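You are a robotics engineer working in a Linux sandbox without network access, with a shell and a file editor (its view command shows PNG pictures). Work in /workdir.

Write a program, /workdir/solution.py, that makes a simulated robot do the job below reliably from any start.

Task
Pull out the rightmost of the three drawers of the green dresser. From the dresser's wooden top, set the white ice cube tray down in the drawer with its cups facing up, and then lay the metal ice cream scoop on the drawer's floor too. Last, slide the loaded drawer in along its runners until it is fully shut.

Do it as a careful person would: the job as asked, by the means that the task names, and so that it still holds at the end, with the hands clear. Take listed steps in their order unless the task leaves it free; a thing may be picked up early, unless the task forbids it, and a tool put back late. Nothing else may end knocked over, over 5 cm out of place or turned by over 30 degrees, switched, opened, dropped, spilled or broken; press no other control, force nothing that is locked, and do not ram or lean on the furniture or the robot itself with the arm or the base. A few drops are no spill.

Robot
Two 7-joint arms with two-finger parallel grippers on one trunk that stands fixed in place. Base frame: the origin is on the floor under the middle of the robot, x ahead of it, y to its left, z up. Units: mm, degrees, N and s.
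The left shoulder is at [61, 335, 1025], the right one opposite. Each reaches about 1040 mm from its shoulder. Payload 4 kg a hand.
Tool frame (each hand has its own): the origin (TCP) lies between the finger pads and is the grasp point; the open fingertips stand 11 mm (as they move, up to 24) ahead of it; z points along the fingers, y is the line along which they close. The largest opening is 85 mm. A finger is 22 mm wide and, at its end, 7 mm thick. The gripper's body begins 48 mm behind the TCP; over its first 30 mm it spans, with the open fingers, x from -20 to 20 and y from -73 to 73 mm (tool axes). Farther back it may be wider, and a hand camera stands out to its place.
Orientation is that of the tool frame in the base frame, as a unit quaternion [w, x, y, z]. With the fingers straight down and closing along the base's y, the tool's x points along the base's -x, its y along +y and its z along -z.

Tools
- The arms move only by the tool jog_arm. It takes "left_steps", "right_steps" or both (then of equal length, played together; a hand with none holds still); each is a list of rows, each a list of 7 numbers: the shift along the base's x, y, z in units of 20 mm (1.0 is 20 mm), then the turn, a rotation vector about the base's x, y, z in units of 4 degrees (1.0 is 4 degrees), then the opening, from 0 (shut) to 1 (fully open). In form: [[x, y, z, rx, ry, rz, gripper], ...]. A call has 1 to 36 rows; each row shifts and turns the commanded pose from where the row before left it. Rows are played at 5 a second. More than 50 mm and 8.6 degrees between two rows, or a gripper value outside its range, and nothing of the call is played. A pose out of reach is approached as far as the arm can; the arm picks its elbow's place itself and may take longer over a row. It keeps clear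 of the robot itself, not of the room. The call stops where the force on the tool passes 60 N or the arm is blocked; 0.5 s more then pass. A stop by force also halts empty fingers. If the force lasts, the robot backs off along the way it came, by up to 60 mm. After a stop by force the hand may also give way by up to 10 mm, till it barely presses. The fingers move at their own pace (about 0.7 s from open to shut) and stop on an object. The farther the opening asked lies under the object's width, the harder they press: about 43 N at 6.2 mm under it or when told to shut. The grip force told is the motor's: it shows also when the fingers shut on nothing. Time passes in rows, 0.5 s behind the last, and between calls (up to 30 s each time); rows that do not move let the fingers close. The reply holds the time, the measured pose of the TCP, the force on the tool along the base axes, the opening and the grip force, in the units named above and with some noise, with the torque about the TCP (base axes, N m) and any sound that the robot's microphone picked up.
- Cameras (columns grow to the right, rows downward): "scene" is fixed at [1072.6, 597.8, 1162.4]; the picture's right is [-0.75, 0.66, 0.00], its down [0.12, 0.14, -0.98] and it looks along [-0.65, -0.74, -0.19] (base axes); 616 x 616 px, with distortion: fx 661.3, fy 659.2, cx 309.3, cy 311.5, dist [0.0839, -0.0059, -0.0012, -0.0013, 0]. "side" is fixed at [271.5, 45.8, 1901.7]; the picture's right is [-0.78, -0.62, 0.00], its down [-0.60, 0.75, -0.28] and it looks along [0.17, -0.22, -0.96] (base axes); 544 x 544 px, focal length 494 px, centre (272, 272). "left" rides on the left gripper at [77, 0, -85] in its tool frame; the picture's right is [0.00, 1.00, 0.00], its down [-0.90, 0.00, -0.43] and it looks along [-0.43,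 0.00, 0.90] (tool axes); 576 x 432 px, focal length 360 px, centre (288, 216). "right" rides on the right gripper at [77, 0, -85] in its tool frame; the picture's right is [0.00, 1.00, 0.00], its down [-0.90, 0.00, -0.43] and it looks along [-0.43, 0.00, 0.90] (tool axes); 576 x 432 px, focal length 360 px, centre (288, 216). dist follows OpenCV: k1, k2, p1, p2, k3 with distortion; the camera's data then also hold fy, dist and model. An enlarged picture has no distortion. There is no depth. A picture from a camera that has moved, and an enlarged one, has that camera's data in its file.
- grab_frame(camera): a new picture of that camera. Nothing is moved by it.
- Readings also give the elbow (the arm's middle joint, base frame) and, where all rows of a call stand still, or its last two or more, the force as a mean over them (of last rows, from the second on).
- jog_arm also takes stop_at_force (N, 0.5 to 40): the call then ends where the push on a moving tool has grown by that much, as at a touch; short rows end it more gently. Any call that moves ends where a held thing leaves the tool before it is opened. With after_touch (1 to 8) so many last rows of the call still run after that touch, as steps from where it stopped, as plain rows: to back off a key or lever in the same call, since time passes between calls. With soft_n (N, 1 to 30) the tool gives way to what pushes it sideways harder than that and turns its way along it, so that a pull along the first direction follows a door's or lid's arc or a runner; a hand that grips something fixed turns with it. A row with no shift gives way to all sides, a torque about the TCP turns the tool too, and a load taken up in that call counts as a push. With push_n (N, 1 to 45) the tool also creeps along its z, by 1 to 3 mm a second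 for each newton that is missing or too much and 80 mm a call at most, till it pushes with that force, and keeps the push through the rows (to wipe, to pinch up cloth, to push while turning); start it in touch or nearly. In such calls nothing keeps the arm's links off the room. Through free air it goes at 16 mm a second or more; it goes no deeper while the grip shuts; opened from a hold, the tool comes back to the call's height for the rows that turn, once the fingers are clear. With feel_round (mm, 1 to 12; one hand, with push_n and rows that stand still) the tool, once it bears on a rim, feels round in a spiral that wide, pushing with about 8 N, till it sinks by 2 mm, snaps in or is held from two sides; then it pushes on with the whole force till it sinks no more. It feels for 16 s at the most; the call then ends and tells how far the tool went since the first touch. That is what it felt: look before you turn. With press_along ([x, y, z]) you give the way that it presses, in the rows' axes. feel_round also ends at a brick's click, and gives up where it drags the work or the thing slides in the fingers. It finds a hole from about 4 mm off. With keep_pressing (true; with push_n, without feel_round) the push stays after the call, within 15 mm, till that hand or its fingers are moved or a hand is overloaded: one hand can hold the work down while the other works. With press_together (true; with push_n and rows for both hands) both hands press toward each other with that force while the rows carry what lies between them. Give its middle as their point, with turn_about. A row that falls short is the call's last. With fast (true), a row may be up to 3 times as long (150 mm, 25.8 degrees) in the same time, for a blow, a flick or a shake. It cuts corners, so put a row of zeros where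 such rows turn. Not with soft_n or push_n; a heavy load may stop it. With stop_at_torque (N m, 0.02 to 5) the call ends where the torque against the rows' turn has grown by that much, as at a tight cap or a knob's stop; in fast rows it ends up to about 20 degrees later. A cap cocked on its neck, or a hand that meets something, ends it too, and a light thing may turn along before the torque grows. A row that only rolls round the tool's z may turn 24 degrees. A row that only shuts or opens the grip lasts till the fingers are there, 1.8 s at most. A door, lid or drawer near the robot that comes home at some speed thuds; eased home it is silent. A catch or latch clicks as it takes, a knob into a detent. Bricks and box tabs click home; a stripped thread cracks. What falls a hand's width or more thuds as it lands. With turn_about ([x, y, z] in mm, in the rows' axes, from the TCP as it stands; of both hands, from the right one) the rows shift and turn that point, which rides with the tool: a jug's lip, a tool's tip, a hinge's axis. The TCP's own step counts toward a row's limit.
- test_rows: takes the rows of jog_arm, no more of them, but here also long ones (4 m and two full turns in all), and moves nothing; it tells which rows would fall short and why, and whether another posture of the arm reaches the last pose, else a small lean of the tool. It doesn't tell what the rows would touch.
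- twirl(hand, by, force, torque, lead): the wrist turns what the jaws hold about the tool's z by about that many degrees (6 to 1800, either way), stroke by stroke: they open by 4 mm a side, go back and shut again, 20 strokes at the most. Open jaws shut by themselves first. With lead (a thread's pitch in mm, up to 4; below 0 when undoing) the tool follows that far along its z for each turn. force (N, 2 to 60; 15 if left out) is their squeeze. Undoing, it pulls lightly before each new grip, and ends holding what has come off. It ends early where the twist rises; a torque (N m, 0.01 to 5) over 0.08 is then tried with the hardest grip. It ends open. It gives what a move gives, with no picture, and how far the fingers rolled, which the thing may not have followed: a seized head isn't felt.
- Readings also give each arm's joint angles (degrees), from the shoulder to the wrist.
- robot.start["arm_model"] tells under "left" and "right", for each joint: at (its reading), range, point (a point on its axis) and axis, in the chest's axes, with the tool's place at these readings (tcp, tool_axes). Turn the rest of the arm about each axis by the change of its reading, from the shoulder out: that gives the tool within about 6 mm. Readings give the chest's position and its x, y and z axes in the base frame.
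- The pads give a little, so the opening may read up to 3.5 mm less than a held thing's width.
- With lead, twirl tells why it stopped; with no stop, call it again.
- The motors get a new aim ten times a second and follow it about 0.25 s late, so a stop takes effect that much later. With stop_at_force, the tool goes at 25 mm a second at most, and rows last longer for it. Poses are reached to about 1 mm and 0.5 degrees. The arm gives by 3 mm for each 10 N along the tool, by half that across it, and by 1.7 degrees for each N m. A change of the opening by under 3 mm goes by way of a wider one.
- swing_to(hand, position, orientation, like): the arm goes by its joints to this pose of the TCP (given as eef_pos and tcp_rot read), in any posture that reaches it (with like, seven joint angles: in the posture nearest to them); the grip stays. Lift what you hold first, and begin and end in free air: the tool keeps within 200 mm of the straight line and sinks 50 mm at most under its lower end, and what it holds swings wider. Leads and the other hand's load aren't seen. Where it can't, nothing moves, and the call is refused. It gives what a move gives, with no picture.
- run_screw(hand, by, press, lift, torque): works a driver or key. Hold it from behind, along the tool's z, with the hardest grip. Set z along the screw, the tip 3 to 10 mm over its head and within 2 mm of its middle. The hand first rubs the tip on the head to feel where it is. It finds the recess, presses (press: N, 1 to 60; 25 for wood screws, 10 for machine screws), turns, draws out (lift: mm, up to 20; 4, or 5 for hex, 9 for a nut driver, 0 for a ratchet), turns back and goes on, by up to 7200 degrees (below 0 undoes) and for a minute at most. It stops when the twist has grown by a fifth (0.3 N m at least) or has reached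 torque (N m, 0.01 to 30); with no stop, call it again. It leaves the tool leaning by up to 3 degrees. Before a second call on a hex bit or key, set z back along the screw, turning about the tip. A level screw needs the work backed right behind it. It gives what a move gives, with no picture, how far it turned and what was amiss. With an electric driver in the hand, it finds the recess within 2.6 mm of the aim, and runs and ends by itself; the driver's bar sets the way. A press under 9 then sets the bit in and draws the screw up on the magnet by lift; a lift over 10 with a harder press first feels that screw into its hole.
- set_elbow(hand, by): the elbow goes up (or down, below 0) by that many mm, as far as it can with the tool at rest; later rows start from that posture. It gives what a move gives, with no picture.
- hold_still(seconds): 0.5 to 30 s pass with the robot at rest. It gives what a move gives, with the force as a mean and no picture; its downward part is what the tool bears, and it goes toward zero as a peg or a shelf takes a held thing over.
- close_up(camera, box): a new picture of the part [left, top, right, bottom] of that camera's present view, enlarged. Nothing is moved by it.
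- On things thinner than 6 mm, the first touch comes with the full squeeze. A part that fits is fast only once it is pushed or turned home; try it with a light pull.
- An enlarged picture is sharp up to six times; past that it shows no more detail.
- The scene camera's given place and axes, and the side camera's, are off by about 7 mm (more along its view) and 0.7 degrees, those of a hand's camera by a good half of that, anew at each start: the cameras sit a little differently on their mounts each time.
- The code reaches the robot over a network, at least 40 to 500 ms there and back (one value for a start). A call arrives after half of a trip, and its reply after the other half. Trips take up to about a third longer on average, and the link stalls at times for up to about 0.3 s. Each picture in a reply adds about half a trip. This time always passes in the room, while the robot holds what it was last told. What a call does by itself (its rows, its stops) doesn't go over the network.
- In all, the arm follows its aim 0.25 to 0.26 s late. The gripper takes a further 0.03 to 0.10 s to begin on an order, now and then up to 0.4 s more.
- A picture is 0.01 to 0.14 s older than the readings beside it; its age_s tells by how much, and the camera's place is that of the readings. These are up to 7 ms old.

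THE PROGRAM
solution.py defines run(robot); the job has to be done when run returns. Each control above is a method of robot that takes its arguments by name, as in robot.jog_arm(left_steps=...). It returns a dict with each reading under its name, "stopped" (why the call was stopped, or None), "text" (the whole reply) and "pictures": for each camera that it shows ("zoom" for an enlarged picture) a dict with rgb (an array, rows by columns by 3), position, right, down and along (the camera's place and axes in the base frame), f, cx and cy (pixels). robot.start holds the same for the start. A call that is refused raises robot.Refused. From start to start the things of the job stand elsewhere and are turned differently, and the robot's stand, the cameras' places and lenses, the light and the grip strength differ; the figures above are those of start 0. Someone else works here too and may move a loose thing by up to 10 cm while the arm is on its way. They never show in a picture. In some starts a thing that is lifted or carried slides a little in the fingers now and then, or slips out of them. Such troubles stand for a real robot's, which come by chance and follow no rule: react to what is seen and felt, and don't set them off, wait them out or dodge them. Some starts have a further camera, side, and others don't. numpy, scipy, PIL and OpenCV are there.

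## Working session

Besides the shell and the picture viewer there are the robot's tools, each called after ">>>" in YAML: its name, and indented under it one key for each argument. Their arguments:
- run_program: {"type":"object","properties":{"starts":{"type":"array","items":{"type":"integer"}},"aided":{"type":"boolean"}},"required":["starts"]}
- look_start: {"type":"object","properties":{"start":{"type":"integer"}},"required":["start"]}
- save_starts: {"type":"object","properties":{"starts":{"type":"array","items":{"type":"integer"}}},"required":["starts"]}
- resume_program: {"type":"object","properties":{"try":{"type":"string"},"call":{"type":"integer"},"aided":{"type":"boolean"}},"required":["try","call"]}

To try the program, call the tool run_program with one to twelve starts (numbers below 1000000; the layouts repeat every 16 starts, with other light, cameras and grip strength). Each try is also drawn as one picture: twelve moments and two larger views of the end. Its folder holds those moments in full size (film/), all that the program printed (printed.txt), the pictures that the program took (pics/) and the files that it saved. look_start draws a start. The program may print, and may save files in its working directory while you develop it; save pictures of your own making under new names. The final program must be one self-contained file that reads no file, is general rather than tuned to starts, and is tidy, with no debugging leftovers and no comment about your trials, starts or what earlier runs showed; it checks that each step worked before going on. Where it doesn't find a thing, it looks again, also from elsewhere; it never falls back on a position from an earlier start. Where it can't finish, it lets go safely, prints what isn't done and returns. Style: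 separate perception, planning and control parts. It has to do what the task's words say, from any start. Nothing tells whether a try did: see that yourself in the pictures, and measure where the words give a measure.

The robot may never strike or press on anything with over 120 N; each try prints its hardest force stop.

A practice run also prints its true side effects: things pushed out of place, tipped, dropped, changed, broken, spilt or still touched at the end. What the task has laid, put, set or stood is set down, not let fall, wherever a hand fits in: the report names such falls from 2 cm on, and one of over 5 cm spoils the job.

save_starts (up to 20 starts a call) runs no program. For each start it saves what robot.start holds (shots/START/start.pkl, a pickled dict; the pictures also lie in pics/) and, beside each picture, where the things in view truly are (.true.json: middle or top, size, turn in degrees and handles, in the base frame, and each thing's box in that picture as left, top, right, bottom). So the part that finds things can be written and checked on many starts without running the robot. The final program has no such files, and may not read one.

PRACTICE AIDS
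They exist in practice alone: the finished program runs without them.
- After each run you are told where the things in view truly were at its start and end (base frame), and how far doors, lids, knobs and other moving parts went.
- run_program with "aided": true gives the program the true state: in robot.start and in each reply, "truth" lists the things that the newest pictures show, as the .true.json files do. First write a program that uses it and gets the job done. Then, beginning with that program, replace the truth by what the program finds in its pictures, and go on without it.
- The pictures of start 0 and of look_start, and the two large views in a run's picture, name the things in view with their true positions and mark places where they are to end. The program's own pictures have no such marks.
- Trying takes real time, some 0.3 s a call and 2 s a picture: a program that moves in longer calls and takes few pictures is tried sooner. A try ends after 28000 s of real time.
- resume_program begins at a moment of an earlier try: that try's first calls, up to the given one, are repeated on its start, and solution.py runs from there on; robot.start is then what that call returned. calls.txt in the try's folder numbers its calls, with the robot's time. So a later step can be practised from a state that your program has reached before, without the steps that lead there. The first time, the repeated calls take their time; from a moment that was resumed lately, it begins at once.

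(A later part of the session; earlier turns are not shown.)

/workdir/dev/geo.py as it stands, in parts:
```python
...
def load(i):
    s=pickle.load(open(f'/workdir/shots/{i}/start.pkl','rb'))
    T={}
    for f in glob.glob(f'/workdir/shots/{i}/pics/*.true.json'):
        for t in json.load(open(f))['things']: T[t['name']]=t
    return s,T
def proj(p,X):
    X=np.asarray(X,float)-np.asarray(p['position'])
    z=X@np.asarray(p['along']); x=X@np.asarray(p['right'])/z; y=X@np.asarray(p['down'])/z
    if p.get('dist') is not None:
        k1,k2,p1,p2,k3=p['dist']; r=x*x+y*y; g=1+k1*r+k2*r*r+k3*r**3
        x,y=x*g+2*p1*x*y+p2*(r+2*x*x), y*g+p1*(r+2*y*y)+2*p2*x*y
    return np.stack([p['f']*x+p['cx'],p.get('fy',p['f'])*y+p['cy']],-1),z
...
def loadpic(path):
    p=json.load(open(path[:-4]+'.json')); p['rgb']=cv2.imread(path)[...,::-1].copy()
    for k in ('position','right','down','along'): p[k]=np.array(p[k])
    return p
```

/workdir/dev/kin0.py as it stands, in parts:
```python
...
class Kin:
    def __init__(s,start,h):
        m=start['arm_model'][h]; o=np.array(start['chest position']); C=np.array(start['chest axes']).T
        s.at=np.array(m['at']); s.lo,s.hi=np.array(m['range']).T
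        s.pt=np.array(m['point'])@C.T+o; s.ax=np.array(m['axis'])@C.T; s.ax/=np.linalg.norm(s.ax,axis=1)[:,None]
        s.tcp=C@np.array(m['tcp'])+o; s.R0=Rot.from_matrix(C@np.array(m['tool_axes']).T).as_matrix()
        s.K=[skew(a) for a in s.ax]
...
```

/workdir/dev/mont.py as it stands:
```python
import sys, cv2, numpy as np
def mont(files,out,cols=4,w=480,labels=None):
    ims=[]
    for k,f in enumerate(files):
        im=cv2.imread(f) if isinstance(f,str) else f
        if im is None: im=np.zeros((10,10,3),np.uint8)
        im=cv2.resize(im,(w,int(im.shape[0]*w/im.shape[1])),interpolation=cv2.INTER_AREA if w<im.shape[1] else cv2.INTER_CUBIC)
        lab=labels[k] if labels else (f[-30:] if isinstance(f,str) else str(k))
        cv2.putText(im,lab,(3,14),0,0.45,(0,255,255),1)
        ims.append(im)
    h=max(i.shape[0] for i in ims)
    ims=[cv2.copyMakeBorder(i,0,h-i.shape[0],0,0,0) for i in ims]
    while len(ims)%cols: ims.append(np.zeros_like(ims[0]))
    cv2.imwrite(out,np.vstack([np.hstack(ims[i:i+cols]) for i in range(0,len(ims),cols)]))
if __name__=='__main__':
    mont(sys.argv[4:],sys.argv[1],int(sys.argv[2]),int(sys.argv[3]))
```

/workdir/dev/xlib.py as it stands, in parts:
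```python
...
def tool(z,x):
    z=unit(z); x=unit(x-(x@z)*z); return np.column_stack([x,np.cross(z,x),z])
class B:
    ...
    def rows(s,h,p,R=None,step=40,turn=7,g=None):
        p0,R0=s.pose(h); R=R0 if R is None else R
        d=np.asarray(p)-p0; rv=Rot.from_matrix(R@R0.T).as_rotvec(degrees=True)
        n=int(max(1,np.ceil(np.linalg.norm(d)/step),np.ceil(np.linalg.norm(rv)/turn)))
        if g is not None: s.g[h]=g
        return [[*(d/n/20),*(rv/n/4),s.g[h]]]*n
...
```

View /workdir/dev/o.png

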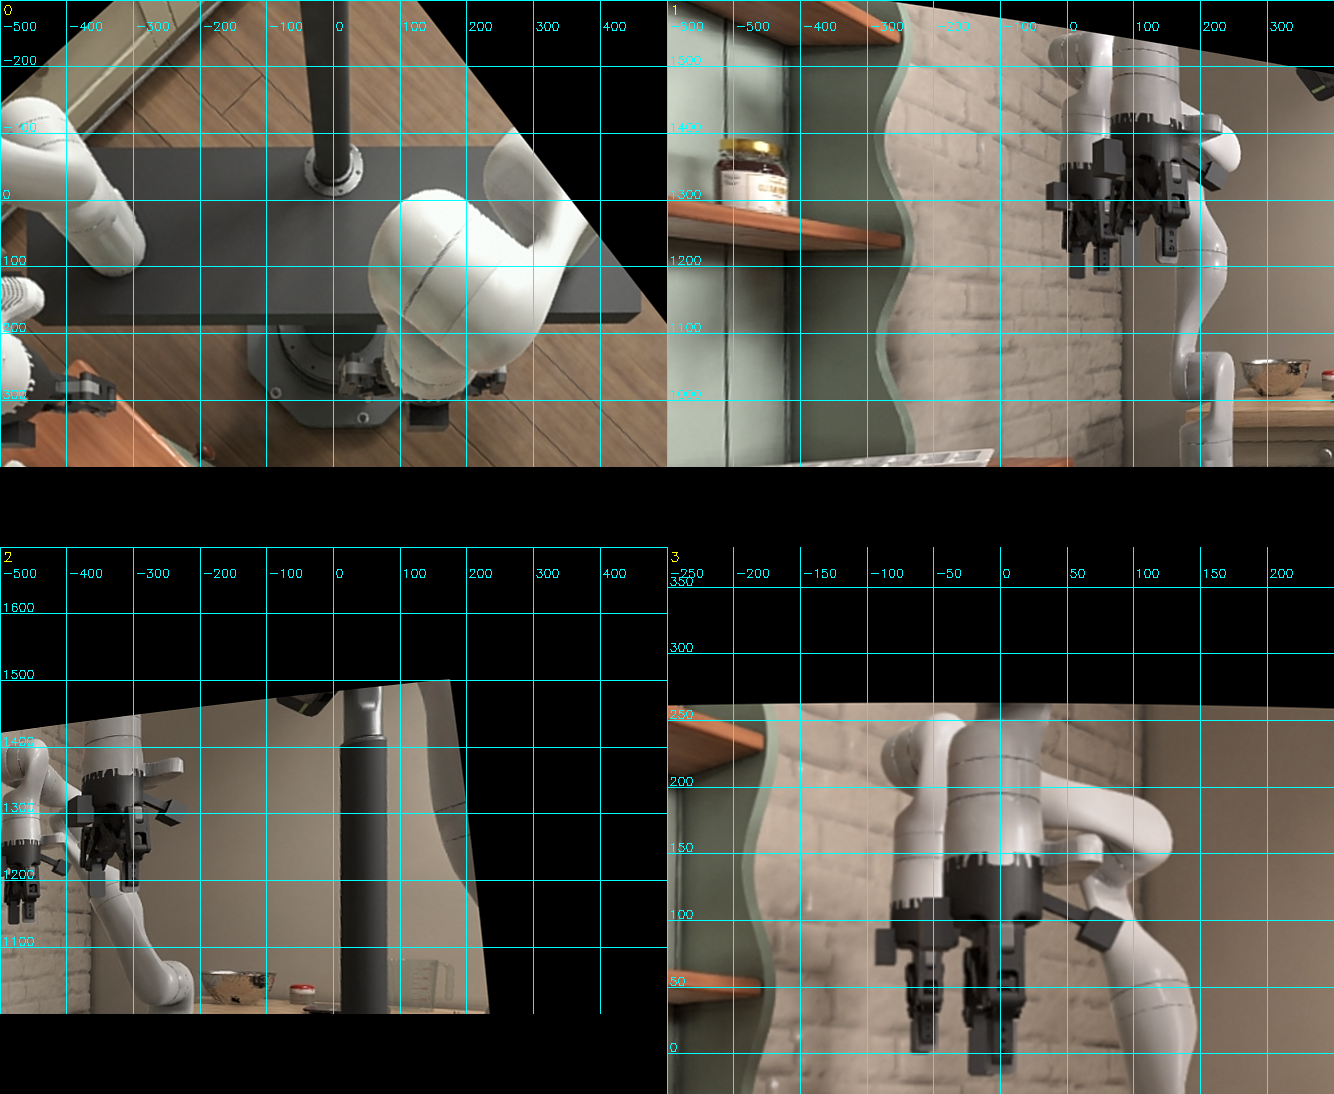

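```bash
cd /workdir; mkdir -p src; cat > src/a_base.py <<'E'
"""Put the ice cube tray and the ice cream scoop away in the dresser's right drawer.

Units are mm, degrees and N. Poses are 4 x 4 matrices. The dresser's frame has its origin on the
floor under the top's front edge, at the right drawer's knob: x runs to the right along the front,
y into the dresser and z up.

Parts: geometry, models, perception, planning, control, the job.
"""
from collections import namedtuple
from itertools import product

import cv2
import numpy as np
from scipy.optimize import least_squares, minimize
from scipy.spatial.transform import Rotation

# ================================================================================================
# Geometry
# ================================================================================================

X, Y, Z = np.eye(3)


def unit(v):
    return np.asarray(v, float) / np.linalg.norm(v)


def pose(position=(0, 0, 0), rotation=np.eye(3)):
    matrix = np.eye(4)
    matrix[:3, :3], matrix[:3, 3] = rotation, position
    return matrix


def turn(axis, degrees):
    return Rotation.from_rotvec(unit(axis) * degrees, degrees=True).as_matrix()


def level_pose(x, y, z, yaw):
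    return pose((x, y, z), turn(Z, yaw))


def yaw_of(frame):
    return np.degrees(np.arctan2(frame[1, 0], frame[0, 0]))


def wrapped(angle, period=360):
    return (angle + period / 2) % period - period / 2


def carried(frame, points):
    """Points given in a frame, expressed in that frame's parent."""
    return np.asarray(points, float) @ frame[:3, :3].T + frame[:3, 3]


def inverse(frame):
    return pose(-frame[:3, :3].T @ frame[:3, 3], frame[:3, :3].T)


def shifted(frame, offset):
    return pose(frame[:3, 3] + offset, frame[:3, :3])


def backed(tool, distance):
    """The tool's pose drawn back along its fingers."""
    return shifted(tool, -distance * tool[:3, 2])


def tool_pose(position, pointing, closing):
    z = unit(pointing)
    y = unit(closing - (closing @ z) * z)
    return pose(position, np.column_stack([np.cross(y, z), y, z]))


def difference(a, b):
    """Shift and rotation vector that lead from pose a to pose b."""
    spin = Rotation.from_matrix(b[:3, :3] @ a[:3, :3].T).as_rotvec(degrees=True)
    return b[:3, 3] - a[:3, 3], spin


def between(a, b, count):
    """Poses in equal steps from a (left out) to b."""
    shift, spin = difference(a, b)
    share = np.arange(1, count + 1)[:, None] / count
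    steps = np.tile(np.eye(4), (count, 1, 1))
    steps[:, :3, :3] = Rotation.from_rotvec(share * spin, degrees=True).as_matrix() @ a[:3, :3]
    steps[:, :3, 3] = a[:3, 3] + share * shift
    return steps


def lattice(*axes):
    """All combinations of the values given for each axis, as rows."""
    return np.array(list(product(*axes)), float)


class Trouble(Exception):
    """A step could not be done."""

E
cat > src/d_kin.py <<'E'

# ================================================================================================
# Planning: the arms and the room
# ================================================================================================

class Arm:
    """Kinematics and outline of one arm. All methods work on many postures at once."""

    def __init__(self, start, hand):
        model = start["arm_model"][hand]
        chest = pose(start["chest position"], np.transpose(start["chest axes"]))
        self.low, self.high = np.transpose(model["range"])
        self.reference = np.array(model["at"])
        self.points = carried(chest, model["point"])
        self.axes = np.array([unit(chest[:3, :3] @ axis) for axis in model["axis"]])
        self.tool = chest @ pose(model["tcp"], Rotation.from_matrix(np.transpose(model["tool_axes"])).as_matrix())
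        tools, joints, axes = self.forward(np.zeros((1, 7)))
        self.upright = tools[0, :3, :3]
        self.senses = np.sign(np.sum(axes[0] * [Z, Y, Z, Y, Z, Y, Z], axis=1))
        self.shoulder = np.array([*joints[0, 0, :2], joints[0, 1, 2]])
        self.lengths = np.diff([*joints[0, 1::2, 2], tools[0, 2, 3]])

    def forward(self, angles):
        """Tool poses, and a point on and the direction of each joint's axis."""
        change = np.radians(angles - self.reference)[..., None, None]
        frame = np.tile(np.eye(4), (len(angles), 1, 1))
        joints, axes = [], []
        for k, (point, axis) in enumerate(zip(self.points, self.axes)):
            joints.append(frame[:, :3, :3] @ point + frame[:, :3, 3])
            axes.append(frame[:, :3, :3] @ axis)
            cross = np.cross(np.eye(3), axis)
            frame[:, :3, :3] = frame[:, :3, :3] @ (np.eye(3) + np.sin(change[:, k]) * cross
                                                   + (1 - np.cos(change[:, k])) * (cross @ cross))
            frame[:, :3, 3] = joints[-1] - frame[:, :3, :3] @ point
        return frame @ self.tool, np.stack(joints, 1), np.stack(axes, 1)

    def follow(self, angles, goals, rounds=3):
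        """The nearest postures that reach the goals, as the arm itself goes, and what is missing (mm)."""
        lever = 300.0
        for remaining in range(rounds, -1, -1):
            tools, joints, axes = self.forward(angles)
            spin = np.cross(tools[:, :3, :3], goals[..., :3, :3], axis=-2).sum(-1) / 2
            error = np.hstack([(goals[..., :3, 3] - tools[:, :3, 3]) / lever, spin])
            if not remaining:
                return angles, lever * np.linalg.norm(error, axis=1)
            rates = np.concatenate([np.cross(axes, tools[:, None, :3, 3] - joints) / lever, axes], 2)
            gram = rates.transpose(0, 2, 1) @ rates + 1e-3 * np.eye(6)
            angles = angles + np.degrees(rates @ np.linalg.solve(gram, error[..., None]))[..., 0]

    def postures(self, goal):
        """Postures that reach the goal: the elbow all round its circle, shoulder and wrist either way."""
        upper, fore, hand = self.lengths
        reach = goal[:3, 3] - hand * goal[:3, 2] - self.shoulder
        cosine = (reach @ reach - upper ** 2 - fore ** 2) / (2 * upper * fore)
        if abs(cosine) >= 1:
            return np.empty((0, 7))
        bend = np.arccos(cosine)
        lead = np.arctan2(fore * np.sin(bend), upper + fore * cosine)
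        first = Rotation.from_euler("ZY", [np.arctan2(reach[1], reach[0]), np.arccos(unit(reach)[2]) - lead])
        shoulders = Rotation.from_rotvec(np.radians(np.arange(-115, 120, 15))[:, None] * unit(reach)) * first
        wrists = (shoulders * Rotation.from_rotvec(bend * Y)).inv() * Rotation.from_matrix(goal[:3, :3] @ self.upright.T)
        either = [[e, e * [1, -1, 1] + [180, 0, 180]] for e in (r.as_euler("ZYZ", True) for r in (shoulders, wrists))]
        elbow = np.full((len(shoulders), 1), np.degrees(bend))
        angles = wrapped(np.vstack([np.hstack([s, elbow, w]) for s, w in product(*either)]) * self.senses)
        angles, missing = self.follow(angles, goal)
        return angles[(missing < 1) & (self.slack(angles) > 0)]

    def slack(self, angles):
        """Degrees left to the nearest joint limit or to a stretched elbow."""
        return np.minimum(np.minimum(angles - self.low, self.high - angles).min(-1), angles[..., 3] - 10)

    def balls(self, angles, fingers=True):
        """Centres and radii of balls that cover the arm; those of the hand come last."""
        tools, joints, _ = self.forward(angles)
        hand = np.vstack([HAND_BALLS, FINGER_BALLS]) if fingers else HAND_BALLS
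        links = [joints[:, a] + share * (joints[:, b] - joints[:, a]) for a, b, share, _ in LINK_BALLS]
        on_hand = hand[:, :3] @ tools[:, :3, :3].transpose(0, 2, 1) + tools[:, None, :3, 3]
        return np.hstack([np.stack(links, 1), on_hand]), np.r_[[ball[3] for ball in LINK_BALLS], hand[:, 3]]


def box_gaps(centres, radii, boxes):
    """For each set of balls, its least distance from the boxes (rows of x, x, y, y, z, z limits)."""
    gaps = np.full(len(centres), np.inf)
    for box in np.asarray(boxes, float):
        outside = np.maximum(np.maximum(box[0::2] - centres, centres - box[1::2]), 0)
        gaps = np.minimum(gaps, (np.sqrt(np.einsum("nsk,nsk->ns", outside, outside)) - radii).min(1))
    return gaps


def ball_gaps(centres, radii, others, other_radii):
    squares = ((centres ** 2).sum(-1)[..., None] + (others ** 2).sum(-1)[..., None, :]
               - 2 * centres @ np.swapaxes(others, -1, -2))
    return (np.sqrt(np.abs(squares)) - radii[:, None] - other_radii).min((1, 2))


class Room:
    """What one arm has to keep clear of: the dresser, the robot's stand, the other arm and itself."""

    def __init__(self, arm, dresser, travel, other=None):
        self.arm, self.dresser, self.other = arm, dresser, other
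        self.boxes = DRESSER_BOXES + drawer_boxes(travel)

    def gaps(self, angles, fingers=True):
        centres, radii = self.arm.balls(angles, fingers)
        links = len(LINK_BALLS)
        gaps = [box_gaps(carried(inverse(self.dresser), centres), radii, self.boxes),
                box_gaps(centres[:, 2:], radii[2:], STAND_BOXES) - SELF_GAP,
                ball_gaps(centres[:, links:], radii[links:], centres[:, :3], radii[:3]) - SELF_GAP]
        if self.other is not None:
            gaps.append(ball_gaps(centres, radii, *self.other) - SELF_GAP)
        return np.min(gaps, 0)


def joint_distance(a, b):
    return np.linalg.norm((a - b) * [1.5, 1.5, 1.2, 1.2, 0.7, 0.7, 0.5], axis=-1)


def find_route(room, start, goal):
    """Postures that lead from start to goal through free air, or None."""
    def clear(a, b):
        count = int(np.abs(b - a).max() / 4) + 2
        steps = a[:, None] + np.linspace(0, 1, count)[:, None] * (b - a)[:, None]
        gaps = room.gaps(steps.reshape(-1, 7)).reshape(len(a), count)
        away = np.minimum(joint_distance(steps, start) / 3 + end_gaps[0], joint_distance(steps, goal) / 3 + end_gaps[1])
        return (gaps >= np.minimum(away - 2, ROUTE_GAP)).all(1)

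    end_gaps = room.gaps(np.array([start, goal]))
    if clear(start[None], goal[None])[0]:
        return [goal]
    random = np.random.default_rng(0)
    for spread in (15, 30, 50):
        vias = start + random.random((300, 1)) * (goal - start) + random.normal(0, spread, (300, 7))
        vias = vias[(room.arm.slack(vias) > 3) & (room.gaps(vias) > ROUTE_GAP)]
        vias = vias[np.argsort(joint_distance(vias, start) + joint_distance(vias, goal))[:80]]
        if not len(vias):
            continue
        out, back = clear(np.tile(start, (len(vias), 1)), vias), clear(vias, np.tile(goal, (len(vias), 1)))
        if (out & back).any():
            return [vias[out & back][0], goal]
        pairs = np.array(list(product(vias[out][:10], vias[back][:10])))
        if len(pairs):
            linked = pairs[clear(pairs[:, 0], pairs[:, 1])]
            if len(linked):
                return [*linked[0], goal]
    return None


Option = namedtuple("Option", "path cost detail")       # tool poses, how little it is liked, what it is for
Plan = namedtuple("Plan", "hand option route cost")     # the route leads to the path's first pose


def rate_options(room, options, present):
    """(cost, option, first posture) of each way to go along one of the paths, which are of equal length."""
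    arm = room.arm
    found = [arm.postures(option.path[0]) for option in options]
    angles = np.vstack(found)
    which = np.repeat(np.arange(len(options)), [len(f) for f in found])
    if len(angles):
        free = room.gaps(angles) > LEAST_GAP
        angles, which = angles[free], which[free]
    first, slack, gap = angles, np.full(len(angles), 20.0), np.full(len(angles), 30.0)
    for leg in range(len(options[0].path)):
        ends = [(option.path[max(leg - 1, 0)], option.path[leg]) for option in options]
        sizes = np.linalg.norm([difference(a, b) for a, b in ends], axis=2)
        count = int((sizes / [40, 10]).max()) + 1
        for goals in np.stack([between(a, b, count) for a, b in ends], 1):
            if not len(angles):
                return []
            angles, missing = arm.follow(angles, goals[which], 2)
            slack, gap = np.minimum(slack, arm.slack(angles)), np.minimum(gap, room.gaps(angles, False))
            good = (missing < 2) & (slack > LEAST_SLACK) & (gap > LEAST_GAP)
            angles, which, first, slack, gap = angles[good], which[good], first[good], slack[good], gap[good]
    costs = (np.array([option.cost for option in options])[which] + 0.1 * (20 - slack) ** 2
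             + 0.08 * (30 - gap) ** 2 + 0.06 * joint_distance(first, present))
    return [(cost, options[k], posture) for cost, k, posture in zip(costs, which, first)]

E
cat > src/b_model.py <<'E'

# ================================================================================================
# Models: sizes of the furniture, the things and the robot
# ================================================================================================

TOP_Z = 920.0
KNOB = np.array([0.0, 0.0, 760.0])
TOP_RIGHT, TOP_BACK = 295.0, 410.0
DRAWER_HALF, DRAWER_FACE, DRAWER_FLOOR, DRAWER_RIM = 195.0, 25.0, 680.0, 865.0
DRAWER_WALL, DRAWER_TRAVEL = 20.0, 280.0

DRESSER_BOXES = [
    (-1400, TOP_RIGHT, 0, 450, 890, TOP_Z),              # top
    (-1400, 280, DRAWER_FACE, 450, 0, 890),              # body
    (-1400, 1500, TOP_BACK, 900, 0, 2500),               # back and wall
    (-1400, 290, 245, 450, 1230, 2500),                  # shelves
    (260, 292, 230, 450, TOP_Z, 2500),                   # side panel
    (-1400, -450, 35, 450, TOP_Z, 940),                  # cutting board
    (-1400, -480, 50, 450, TOP_Z, 1060),                 # what stands on it
    (-500, -360, 255, 450, TOP_Z, 1140),                 # crock of spoons
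]
STAND_FRONT = 170.0
STAND_BOXES = [
    (-80, STAND_FRONT, -460, 460, 0, 740),               # bench
    (-75, -15, -30, 30, 740, 1700),                      # mast
    (-80, 100, -90, 90, 1440, 1700),                     # head
    (10, 110, 280, 380, 740, 1070),                      # feet of the arms
    (10, 110, -380, -280, 740, 1070),
    (-900, -250, -1200, 1200, 0, 2500),                  # the unseen room behind
]


def drawer_boxes(travel):
    front, outer = DRAWER_FACE - travel, DRAWER_HALF + DRAWER_WALL
    return [(-outer, outer, front, front + DRAWER_WALL, 650, DRAWER_RIM),
            (-outer, -DRAWER_HALF, front, DRAWER_FACE, 650, DRAWER_RIM),
            (DRAWER_HALF, outer, front, DRAWER_FACE, 650, DRAWER_RIM),
            (-outer, outer, front, DRAWER_FACE, 650, DRAWER_FLOOR)]


# Balls that cover an arm: (joint, next joint, share of the way, radius), and (x, y, z, radius) on the tool.
LINK_BALLS = [(1, 3, 0.0, 65), (1, 3, 0.25, 55), (1, 3, 0.5, 55), (1, 3, 0.75, 58),
              (3, 5, 0.0, 68), (3, 5, 0.25, 58), (3, 5, 0.5, 50), (3, 5, 0.75, 50), (3, 5, 1.0, 60)]
HAND_BALLS = np.array([(0, 0, -255, 48), (0, 0, -205, 44), (0, 0, -160, 44), (0, 0, -115, 42), (0, 0, -80, 30),
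                       (0, 46, -68, 24), (0, -46, -68, 24), (77, 0, -92, 22), (-45, 0, -103, 22),
                       (57, 26, -152, 24), (57, -26, -152, 24)], float)
FINGER_BALLS = np.array([(0, side * y, z, radius) for side in (-1, 1)
                         for y, z, radius in ((52, -32, 20), (44, 0, 16), (12, 8, 18))], float)
LEAST_GAP, ROUTE_GAP, SELF_GAP, LEAST_SLACK = 6.0, 45.0, 10.0, 5.0

E
cat > dev/t5.py <<'E'
import sys,time; sys.path.insert(0,'dev')
from geo import load,frame
exec(''.join(open(f'src/{n}.py').read() for n in ('a_base','b_model','d_kin')))
np.set_printoptions(precision=0,suppress=True,linewidth=200)
for i in (0,1,2,3,7,11,14):
    s,T=load(i); h,a,u=frame(T); D=level_pose(h[0],h[1],0,-135)
    corner=carried(D,[215,25,0]); travel=min(270,(corner[0]-185)/.7071)
    print(i,h,travel)
    for hand in ('left','right'):
        arm=Arm(s,hand); room=Room(arm,D,0); opts=[]
        for p,phi,sg in product((30,45,60,70),(-75,-50,-25,0,25,50,75),(1,-1)):
            side=turn(Y,phi); g=D@tool_pose(KNOB,side@(np.cos(np.radians(p))*Y-np.sin(np.radians(p))*Z),side@X*sg)
            o=shifted(g,-travel*D[:3,1])
            opts.append(Option([backed(g,90),g,o,backed(o,50)],0,(p,phi,sg)))
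        t=time.time(); r=sorted(rate_options(room,opts,arm.reference),key=lambda r:r[0]); t=time.time()-t
        seen={}
        for c,o,q in r: seen.setdefault(o.detail,(round(c),q))
        print('  ',hand,round(t,1),[(k,v[0]) for k,v in seen.items()][:9], r[0][2] if r else '')
E
python3 dev/t5.py
```

```text
0 [ 547. -179.    0.] 270
   left 1.7 [((45, -75, -1), 9), ((30, -75, 1), 19), ((30, -75, -1), 19), ((60, -50, -1), 26), ((45, -50, -1), 26), ((60, -75, -1), 27), ((45, -75, 1), 29), ((45, -50, 1), 48), ((60, 25, -1), 60)] [ -1.  79. -24.  88.  94. -56.  86.]
   right 1.2 [((45, -25, -1), 12), ((45, 25, -1), 15), ((45, 0, -1), 15), ((30, 25, 1), 18), ((30, 50, 1), 19), ((30, 25, -1), 25), ((30, -50, 1), 31), ((30, -50, -1), 33), ((30, -25, 1), 45)] [-118.  -61. -151.   78.   23.   66.   89.]
1 [511. -73.   0.] 270
   left 1.7 [((45, -75, -1), 11), ((60, -75, -1), 28), ((45, -75, 1), 30), ((60, -50, -1), 31), ((30, -75, 1), 38), ((30, -75, -1), 47)] [  5.  73.   5.  99. -93.  84. -87.]
   right 1.3 [((45, 50, 1), 36), ((45, 50, -1), 46), ((60, 25, -1), 54), ((60, -25, -1), 60)] [ 55.  60. -22. 129. 105.  83. 119.]
2 [ 476. -108.    0.] 221.538271212779
   left 1.4 [((45, -75, -1), 12), ((60, -75, -1), 26), ((45, -75, 1), 31), ((60, -50, -1), 31), ((30, -75, 1), 47), ((30, -75, -1), 55)] [-10.  77. -23. 105.  94. -57. 100.]
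   right 1.1 [((45, 25, -1), 10), ((45, -25, -1), 11), ((60, -25, -1), 54), ((60, 25, -1), 58)] [ 38.  56. -44. 122.  90.  85. -21.]
3 [547. -37.   0.] 270
   left 2.2 [((30, -75, 1), 11), ((45, -75, -1), 11), ((30, -75, -1), 13), ((45, -50, -1), 17), ((60, -50, -1), 27), ((60, -75, -1), 28), ((45, -75, 1), 30), ((30, -50, 1), 33), ((30, -50, -1), 35)] [   1.   76.    5.  109. -106.   88.  107.]
   right 1.0 [((45, 50, 1), 30), ((45, 50, -1), 31), ((60, 50, -1), 35), ((60, 25, -1), 53)] [ 52.  60. -23. 120. 107.  81. 129.]
7 [ 511. -143.    0.] 270
   left 1.5 [((45, -75, -1), 12), ((60, -75, -1), 27), ((45, -75, 1), 31), ((60, -50, -1), 32), ((30, -75, 1), 46), ((30, -75, -1), 54)] [  4.  74.  -9.  97.  86. -70.  93.]
   right 1.2 [((45, -25, -1), 10), ((45, 25, -1), 12), ((60, -25, -1), 55), ((60, 25, -1), 64)] [61. 59. 12. 77. 33. 76. 76.]
11 [582. -73.   0.] 270
   left 1.8 [((30, -75, 1), 9), ((45, -75, -1), 10), ((30, -75, -1), 11), ((45, -50, -1), 12), ((60, -50, -1), 26), ((30, -50, 1), 28), ((60, -75, -1), 28), ((30, -50, -1), 28), ((45, -75, 1), 29)] [  -4.   77.   -9.  103. -104.   74.  105.]
   right 1.2 [((45, 0, -1), 12), ((45, 50, -1), 14), ((45, 50, 1), 34), ((60, 50, -1), 44), ((60, 25, -1), 57), ((45, 75, 1), 57)] [61. 55. 12. 82. 41. 59. 55.]
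14 [ 582. -144.    0.] 270
   left 2.2 [((45, -75, -1), 10), ((30, -75, -1), 12), ((30, -75, 1), 13), ((45, -50, -1), 13), ((60, 50, -1), 24), ((60, -50, -1), 25), ((60, -75, -1), 27), ((45, -75, 1), 32), ((45, -50, 1), 36)] [   3.   77.  -10.   83.  -89.   69. -100.]
   right 2.6 [((45, -25, -1), 10), ((45, 25, -1), 11), ((30, -25, -1), 11), ((45, 0, -1), 11), ((30, 50, 1), 12), ((30, -25, 1), 14), ((45, 50, -1), 23), ((30, 50, -1), 28), ((45, 50, 1), 43)] [ 68.  69.  43.  66.   7.  72. 101.]
```

```bash
cd /workdir; cat > dev/xctl.py <<'E'
import pickle
np.set_printoptions(precision=1,suppress=True,linewidth=200)
HANDS=('left','right')
class Bot:
    def __init__(s,robot):
        s.robot=robot; s.reading=dict(robot.start); s.truth={}; s.note(robot.start); s.n=0
        s.opening={h:min(1,s.reading[h+'_gripper_width']/85) if abs(s.reading[h+'_grasp_force'])<3 else 0. for h in HANDS}
        s.arms={h:Arm(pickle.loads(START0),h) if 'arm_model' not in robot.start else Arm(robot.start,h) for h in HANDS}
    def note(s,rep):
        s.reading.update(rep)
        for t in rep.get('truth',[]) or []: s.truth[t['name']]=t
        return rep
    def tool(s,h):
        q=s.reading[h+'_tcp_rot']; return pose(s.reading[h+'_eef_pos'],Rotation.from_quat([*q[1:],q[0]]).as_matrix())
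    def angles(s,h): return np.array(s.reading[h+'_joint angles'])
    def show(s,h,tag,rep=None):
        r=s.reading; print(tag,'t',r['time_s'],'pos',r[h+'_eef_pos'],'F',r[h+'_wrist_force'],'M',r[h+'_moment'],'w',r[h+'_gripper_width'],'gf',r[h+'_grasp_force'],'q',np.round(r[h+'_joint angles']).astype(int).tolist(),r['stopped'] or '')
        if rep:
            for l in rep['text'].split('\n'):
                if not l.startswith(('left_','right_','time_s','chest','left joints','right joints')) and l.strip(): print('      |',l[:200])
    def move(s,h,goal,step=35,turn=7,tag='move',grip=None,**k):
        if grip is not None: s.opening[h]=grip
        d,rv=difference(s.tool(h),goal); n=int(max(np.linalg.norm(d)/step,np.linalg.norm(rv)/turn))+1
        rows=[[float(v) for v in (*(d/n/20),*(rv/n/4),s.opening[h])]]*n
        while rows:
            rep=s.note(s.robot.jog_arm(**{h+'_steps':rows[:36]},**k)); rows=rows[36:]
            if rep['stopped']: break
        d,rv=difference(s.tool(h),goal)
        s.show(h,tag+' err %.1f %.1f'%(np.linalg.norm(d),np.linalg.norm(rv)),rep); return rep
    def grip(s,h,g,n=1):
        s.opening[h]=g; rep=s.note(s.robot.jog_arm(**{h+'_steps':[[0,0,0,0,0,0,g]]*n})); s.show(h,'grip',rep); return rep
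    def still(s,h,t=1):
        rep=s.note(s.robot.hold_still(seconds=t)); s.show(h,'still',rep)
    def swing(s,h,route):
        for q1 in route:
            q0=s.angles(h); n=int(np.abs(q1-q0).max()/60)+1
            for t in np.arange(1,n+1)/n:
                q=q0+t*(q1-q0); T=s.arms[h].forward(q[None])[0][0]; r=Rotation.from_matrix(T[:3,:3]).as_quat()
                rep=s.note(s.robot.swing_to(hand=h,position=T[:3,3].tolist(),orientation=[r[3],*r[:3].tolist()],like=q.tolist()))
                s.show(h,'swing dq %.1f dp %.1f'%(np.abs(s.angles(h)-q).max(),np.linalg.norm(s.tool(h)[:3,3]-T[:3,3])),rep)
    def snap(s,c):
        rep=s.note(s.robot.grab_frame(camera=c)); return rep['pictures'][c]
    def room(s,h,D,travel):
        o='left' if h=='right' else 'right'; c,r=s.arms[o].balls(s.angles(o)[None])
        return Room(s.arms[h],D,travel,(c[0],r))
    def plan(s,h,D,travel,opts):
        room=s.room(h,D,travel); r=sorted(rate_options(room,opts,s.angles(h)),key=lambda r:r[0])
        for c,o,q in r[:8]:
            route=find_route(room,s.angles(h),q)
            if route: print('plan',h,round(c),o.detail,q,len(route)); return Plan(h,o,route,c)
        print('no plan',h,len(r))
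    def goto(s,h,D,travel,opts):
        p=s.plan(h,D,travel,opts); s.swing(h,p.route); s.move(h,p.option.path[0]); return p
    def dresser(s):
        d=s.truth['right dresser drawer']; k=np.array(d['handles'][0])-np.array([-1,1,0])/2**.5*d['now']
        return level_pose(k[0],k[1],0,-135),d['now']
    def thing(s,n):
        t=s.truth[n]; return level_pose(*t['centre'],t['yaw'])
E
cat > dev/x2.py <<'E'
def run(robot):
    b=Bot(robot); D,_=b.dresser(); travel=260
    h='left'; opts=[]
    for p,phi,sg in product((45,),(-75,),(-1,)):
        side=turn(Y,phi); g=D@tool_pose(KNOB,side@(np.cos(np.radians(p))*Y-np.sin(np.radians(p))*Z),side@X*sg)
        o=shifted(g,-travel*D[:3,1]); opts.append(Option([backed(g,110),g,o,backed(o,50)],0,(p,phi,sg)))
    p=b.goto(h,D,0,opts); b.snap(h); g=p.option.path[1]
    b.move(h,backed(g,50)); b.snap(h)
    b.move(h,g,step=10,stop_at_force=8); b.snap(h); b.snap('scene')
    b.grip(h,0); b.snap(h)
    for i in range(4):
        b.move(h,shifted(b.tool(h),-D[:3,1]*65),step=12,soft_n=8,tag='pull')
    b.snap('scene'); print(b.truth['right dresser drawer'])
    b.grip(h,1)
    b.move(h,backed(b.tool(h),80)); b.snap('scene'); b.snap('side'); b.snap(h); print(b.truth['right dresser drawer'])
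    h='right'
    for at in ((0,-120,1050),(0,-120,900)):
        opts=[Option([D@tool_pose(at,-Z,turn(Z,a)@X)],0,a) for a in range(0,360,90)]
        b.goto(h,D,travel,opts); b.snap(h)
    b.snap('scene')
E
cat > dev/mk.sh <<'E'
#!/bin/bash
cd /workdir
{ cat src/a_base.py src/b_model.py src/d_kin.py dev/xctl.py; python3 -c "
import pickle
s=pickle.load(open('shots/0/start.pkl','rb'))
print('START0=',pickle.dumps({k:s[k] for k in ('arm_model','chest position','chest axes')}))"; cat dev/$1.py; } > solution.py
E
chmod +x dev/mk.sh; dev/mk.sh x2
```

```text
(no output)
```

>>> run_program:
  starts: [0]
  aided: true

```text
start 0: the program ran to its end; ended at 52 s after 31 calls; force stops 0; side effects: none; picture: runs/003_start0/film.png
truly, at the start (base frame, mm): right dresser drawer middle [653.0, -285.0, 736.0], slid to 0.0 (shut 0.0, open 280.0); ice cube tray middle [565.0, -425.0, 936.0], turned 133.0 degrees; ice cream scoop middle [721.0, -211.0, 933.0], turned 75.0 degrees; honey jar middle [704.0, -491.0, 1307.0], turned -135.0 degrees; lid middle [704.0, -491.0, 1351.0], turned -135.0 degrees
truly, at the end (base frame, mm): right dresser drawer middle [469.0, -101.0, 736.0], slid to 259.7 (shut 0.0, open 280.0); ice cube tray middle [565.0, -425.0, 936.0], turned 133.0 degrees; right dresser drawer top [514.0, -146.0, 688.0], turned -135.0 degrees; ice cream scoop middle [721.0, -211.0, 933.0], turned 75.0 degrees
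truly, parts that move: right dresser drawer slides from 0 (shut) to 280 (open) mm: 0 at the start, 0 to 259.7 on the way, 259.7 at the end; middle dresser drawer slides from 0 (shut) to 280 (open) mm: 0 at the start, 0 to 0 on the way, 0 at the end; right dresser door turns from 0 (shut) to 100 (open) degrees: 0 at the start, 0 to 0 on the way, 0 at the end
 78, -24, 89, 96, -56, 86] 
move err 1.0 0.3 t 14.7 pos [546.2, -130.6, 769.8] F [-0.7, 0.9, 0.4] M [-0.01, 0.0, 0.0] w 85.1 gf 0.0 q [2, 81, -27, 85, 92, -52, 86] 
move err 1.4 0.3 t 18.1 pos [546.3, -178.6, 758.9] F [-0.7, 0.6, -0.7] M [0.02, -0.02, -0.02] w 85.1 gf 0.0 q [7, 83, -28, 81, 89, -50, 86] 
grip t 21.5 pos [546.5, -178.9, 760.1] F [-0.5, -0.8, 1.9] M [0.28, 0.27, 0.16] w 43.4 gf 42.5 q [7, 83, -28, 80, 90, -50, 85] 
pull err 1.0 0.2 t 24.2 pos [501.3, -133.6, 759.9] F [1.6, -3.1, 1.1] M [0.28, 0.23, 0.13] w 43.4 gf 42.1 q [1, 82, -28, 93, 87, -51, 96] 
pull err 0.6 0.0 t 26.3 pos [455.0, -87.2, 760.0] F [2.1, -2.1, 2.4] M [-0.62, -0.17, -0.2] w 43.4 gf 42.4 q [-4, 81, -27, 104, 85, -53, 107] 
pull err 0.2 0.2 t 28.4 pos [409.1, -41.4, 760.0] F [3.2, -2.6, 1.9] M [-0.1, -0.02, -0.06] w 43.4 gf 42.4 q [-9, 82, -25, 114, 85, -55, 116] 
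pull err 0.6 0.2 t 30.5 pos [362.8, 5.1, 760.1] F [2.3, -4.2, 2.2] M [0.03, -0.09, 0.0] w 43.4 gf 42.1 q [-15, 83, -21, 122, 87, -57, 125] 
{'name': 'right dresser drawer', 'top': [514.0, -146.0, 688.0], 'size': [410.0, 310.0], 'yaw': -135.0}
grip t 33.0 pos [362.4, 5.3, 759.8] F [-0.3, 0.3, -0.2] M [-0.01, 0.0, -0.01] w 85.5 gf 0.1 q [-15, 83, -21, 122, 88, -57, 125] 
move err 3.4 0.6 t 34.5 pos [358.5, 86.0, 773.1] F [-0.3, -0.8, -0.2] M [0.03, -0.01, 0.04] w 85.5 gf 0.1 q [-24, 78, -14, 124, 101, -60, 118] 
{'name': 'right dresser drawer', 'top': [514.0, -146.0, 688.0], 'size': [410.0, 310.0], 'yaw': -135.0}
plan right 4 270 [-111.1  -41.5  -97.2   76.9  -41.3   95.1 -128. ] 3
swing dq 0.9 dp 0.7 t 39.7 pos [485.9, -388.8, 1222.6] F [-0.3, 0.8, -0.3] M [-0.01, 0.02, 0.0] w 85.5 gf 0.1 q [-87, 6, -80, 78, -1, 77, -126] 
swing dq 2.5 dp 0.5 t 43.3 pos [423.9, -455.2, 1158.2] F [-0.1, -1.0, -0.3] M [0.01, -0.04, -0.03] w 85.5 gf 0.1 q [-145, -36, -88, 69, -20, 105, -102] 
swing dq 2.2 dp 0.9 t 46.0 pos [461.5, -93.5, 1049.8] F [0.2, -1.1, -0.7] M [0.01, 0.0, 0.01] w 85.5 gf 0.0 q [-111, -43, -95, 77, -43, 96, -127] 
move err 0.4 0.2 t 47.1 pos [462.4, -94.4, 1050.0] F [-0.6, 0.5, 1.0] M [-0.01, 0.0, -0.03] w 85.5 gf 0.1 q [-111, -43, -95, 77, -43, 96, -127] 
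plan right 2 270 [-111.1  -51.  -103.6   93.9  -50.8   77.  -119.5] 1
swing dq 2.1 dp 0.5 t 49.7 pos [462.5, -94.2, 900.3] F [0.8, -0.7, -0.9] M [0.0, -0.01, -0.01] w 85.5 gf 0.0 q [-111, -52, -102, 94, -52, 78, -118] 
move err 0.9 0.4 t 50.8 pos [461.7, -93.6, 900.5] F [0.8, -0.5, 0.0] M [0.01, 0.02, 0.0] w 85.5 gf 0.1 q [-110, -52, -101, 94, -52, 79, -119]
```

```bash
cd /workdir; head -8 runs/003_start0/printed.txt | cut -c1-220; ls runs/003_start0/pics/*.png | tr '\n' ' '; python3 dev/mont.py dev/o.png 4 400 $(ls runs/003_start0/pics/*.png | grep -v 000_)
```

```text
plan left 9 (45, -75, -1) [ -3.6  77.9 -23.7  89.5  95.9 -56.7  85.6] 2
swing dq 0.4 dp 0.4 t 4.2 pos [627.6, 101.6, 857.0] F [0.3, 0.2, -1.2] M [-0.01, 0.01, 0.01] w 85.1 gf 0.1 q [12, 46, -28, 83, 44, 50, 113] 
swing dq 1.1 dp 0.6 t 7.6 pos [477.9, 52.5, 626.0] F [0.7, 0.1, 0.0] M [-0.03, -0.01, 0.01] w 85.1 gf 0.0 q [9, 65, -21, 106, 74, 2, 92] 
swing dq 0.8 dp 0.5 t 11.7 pos [545.5, -71.1, 780.3] F [-0.2, 0.0, 0.1] M [0.01, 0.02, -0.01] w 85.1 gf 0.0 q [-4, 78, -24, 90, 96, -56, 85] 
move err 0.7 0.5 t 12.8 pos [545.8, -70.9, 780.2] F [0.5, -0.6, 0.8] M [0.02, 0.0, 0.02] w 85.1 gf 0.0 q [-4, 78, -24, 89, 96, -56, 86] 
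move err 1.0 0.3 t 14.7 pos [546.2, -130.6, 769.8] F [-0.7, 0.9, 0.4] M [-0.01, 0.0, 0.0] w 85.1 gf 0.0 q [2, 81, -27, 85, 92, -52, 86] 
move err 1.4 0.3 t 18.1 pos [546.3, -178.6, 758.9] F [-0.7, 0.6, -0.7] M [0.02, -0.02, -0.02] w 85.1 gf 0.0 q [7, 83, -28, 81, 89, -50, 86] 
grip t 21.5 pos [546.5, -178.9, 760.1] F [-0.5, -0.8, 1.9] M [0.28, 0.27, 0.16] w 43.4 gf 42.5 q [7, 83, -28, 80, 90, -50, 85] 
runs/003_start0/pics/000_left.png runs/003_start0/pics/000_right.png runs/003_start0/pics/000_scene.png runs/003_start0/pics/000_side.png runs/003_start0/pics/006_left.png runs/003_start0/pics/009_left.png runs/003_start0/pics/011_left.png runs/003_start0/pics/013_scene.png runs/003_start0/pics/015_left.png runs/003_start0/pics/022_scene.png runs/003_start0/pics/025_scene.png runs/003_start0/pics/026_side.png runs/003_start0/pics/027_left.png runs/003_start0/pics/033_right.png runs/003_start0/pics/037_right.png runs/003_start0/pics/038_scene.png 
```

View /workdir/dev/o.png

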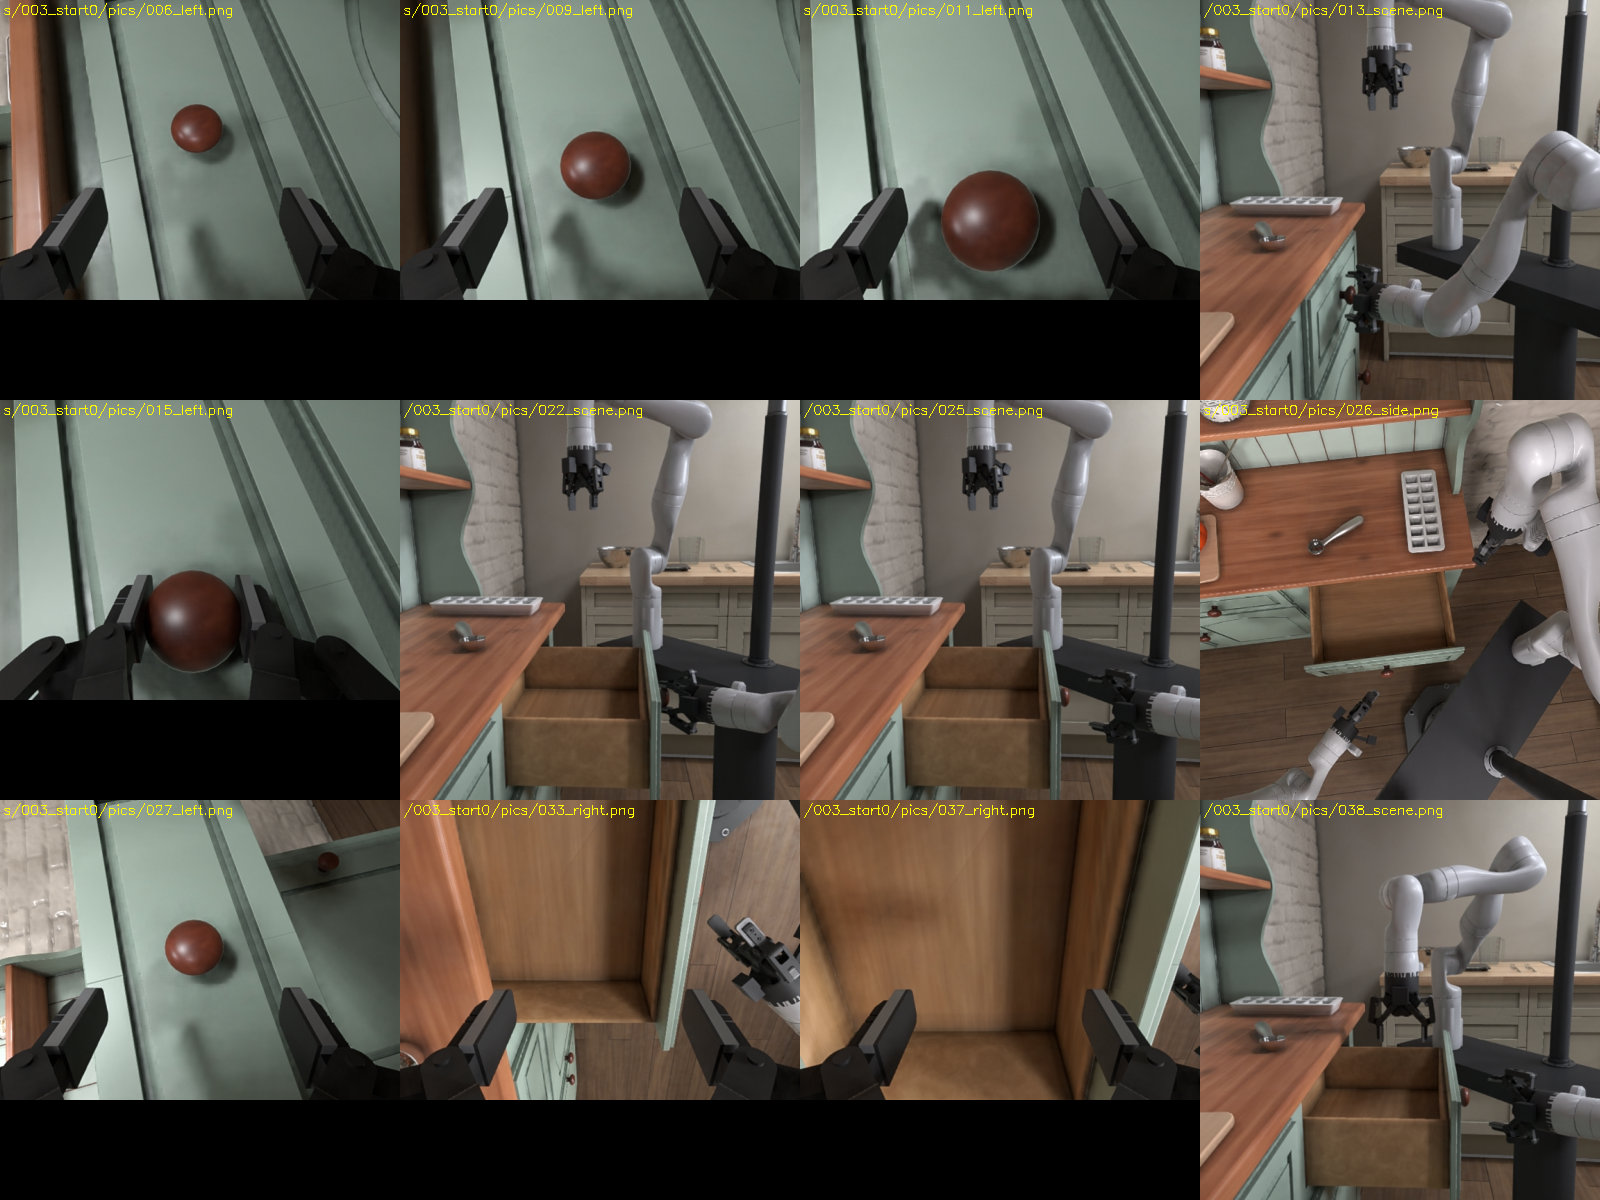

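```bash
cd /workdir; cat > dev/t6.py <<'E'
import sys; sys.path.insert(0,'dev')
from geo import *; from mont import mont
s,T=load(0); h,a,u=frame(T); Z=np.array([0,0,1.])
def wire(p,segs,col):
    im=p.setdefault('im',cv2.resize(p['rgb'][...,::-1],None,fx=1.5,fy=1.5,interpolation=cv2.INTER_CUBIC))
    for A,B in segs:
        P=np.linspace(A,B,30); uv,z=proj(p,h+P[:,:1]*u-P[:,1:2]*a+P[:,2:]*Z)
        for q in uv[z>0]*1.5: cv2.circle(im,tuple(int(v) for v in q),1,col,-1)
    return im
def box(x0,x1,y0,y1,z0,z1):
    c=[(x,y,z) for x in (x0,x1) for y in (y0,y1) for z in (z0,z1)]
    return [(c[i],c[j]) for i in range(8) for j in range(i) if bin(i^j).count('1')==1]
ims=[]
for f in ('033_right','038_scene'):
    p=loadpic(f'runs/003_start0/pics/{f}.png')
    wire(p,box(-205,205,58-260,368-260,688,815),(0,255,255))
    wire(p,box(-222,222,30-260,45-260,665,860),(255,0,255))
    ims.append(wire(p,box(-600,295,0,410,895,920),(255,255,0)))
ims[1]=ims[1][300:]
mont(ims,'dev/o.png',2,864)
E
python3 dev/t6.py
cat > dev/x3.py <<'E'
def run(robot):
    b=Bot(robot); b.snap('side'); D=level_pose(547,-179,0,-135); travel=260; h='right'
    b.move(h,shifted(b.tool(h),Z*170),grip=0.42)
    def grasp(T,along=0,lean=0,sg=1,z=-8):
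        return T@tool_pose((along,0,16+z+20),turn(Y,lean)@-Z,Y*sg)
    for k in range(2):
        T=b.thing('ice cube tray'); print(b.truth['ice cube tray'])
        opts=[Option([shifted(grasp(T,sg=sg),Z*40),grasp(T,sg=sg)],0,sg) for sg in (1,-1)]
        p=b.goto(h,D,travel,opts); b.snap(h)
    T=b.thing('ice cube tray'); print(b.truth['ice cube tray'])
    sg=p.option.detail
    g=grasp(T,sg=sg,z=5); b.move(h,g); b.move(h,g); b.snap(h)
    b.move(h,grasp(T,sg=sg,z=-35),step=3,stop_at_force=4); b.snap(h);  print(b.truth['ice cube tray'])
    b.move(h,shifted(b.tool(h),Z*4)); b.still(h)
    b.grip(h,0); b.snap(h); b.still(h)
    b.move(h,shifted(b.tool(h),Z*30),step=6); b.still(h); b.snap(h); b.snap('scene'); print(b.truth['ice cube tray'])
    b.move(h,shifted(b.tool(h),-D[:3,1]*80),step=15); b.still(h,5); b.snap(h); print(b.truth['ice cube tray'])
    b.move(h,shifted(b.tool(h),-Z*40),step=3,stop_at_force=3); b.grip(h,.42)
    b.move(h,shifted(b.tool(h),Z*50),step=10); b.snap(h); print(b.truth['ice cube tray'])
E
dev/mk.sh x3; tail -3 runs/003_start0/calls.txt
```

```text
29 50.8 s jog_arm
30 51.2 s grab_frame
31 51.8 s grab_frame
```

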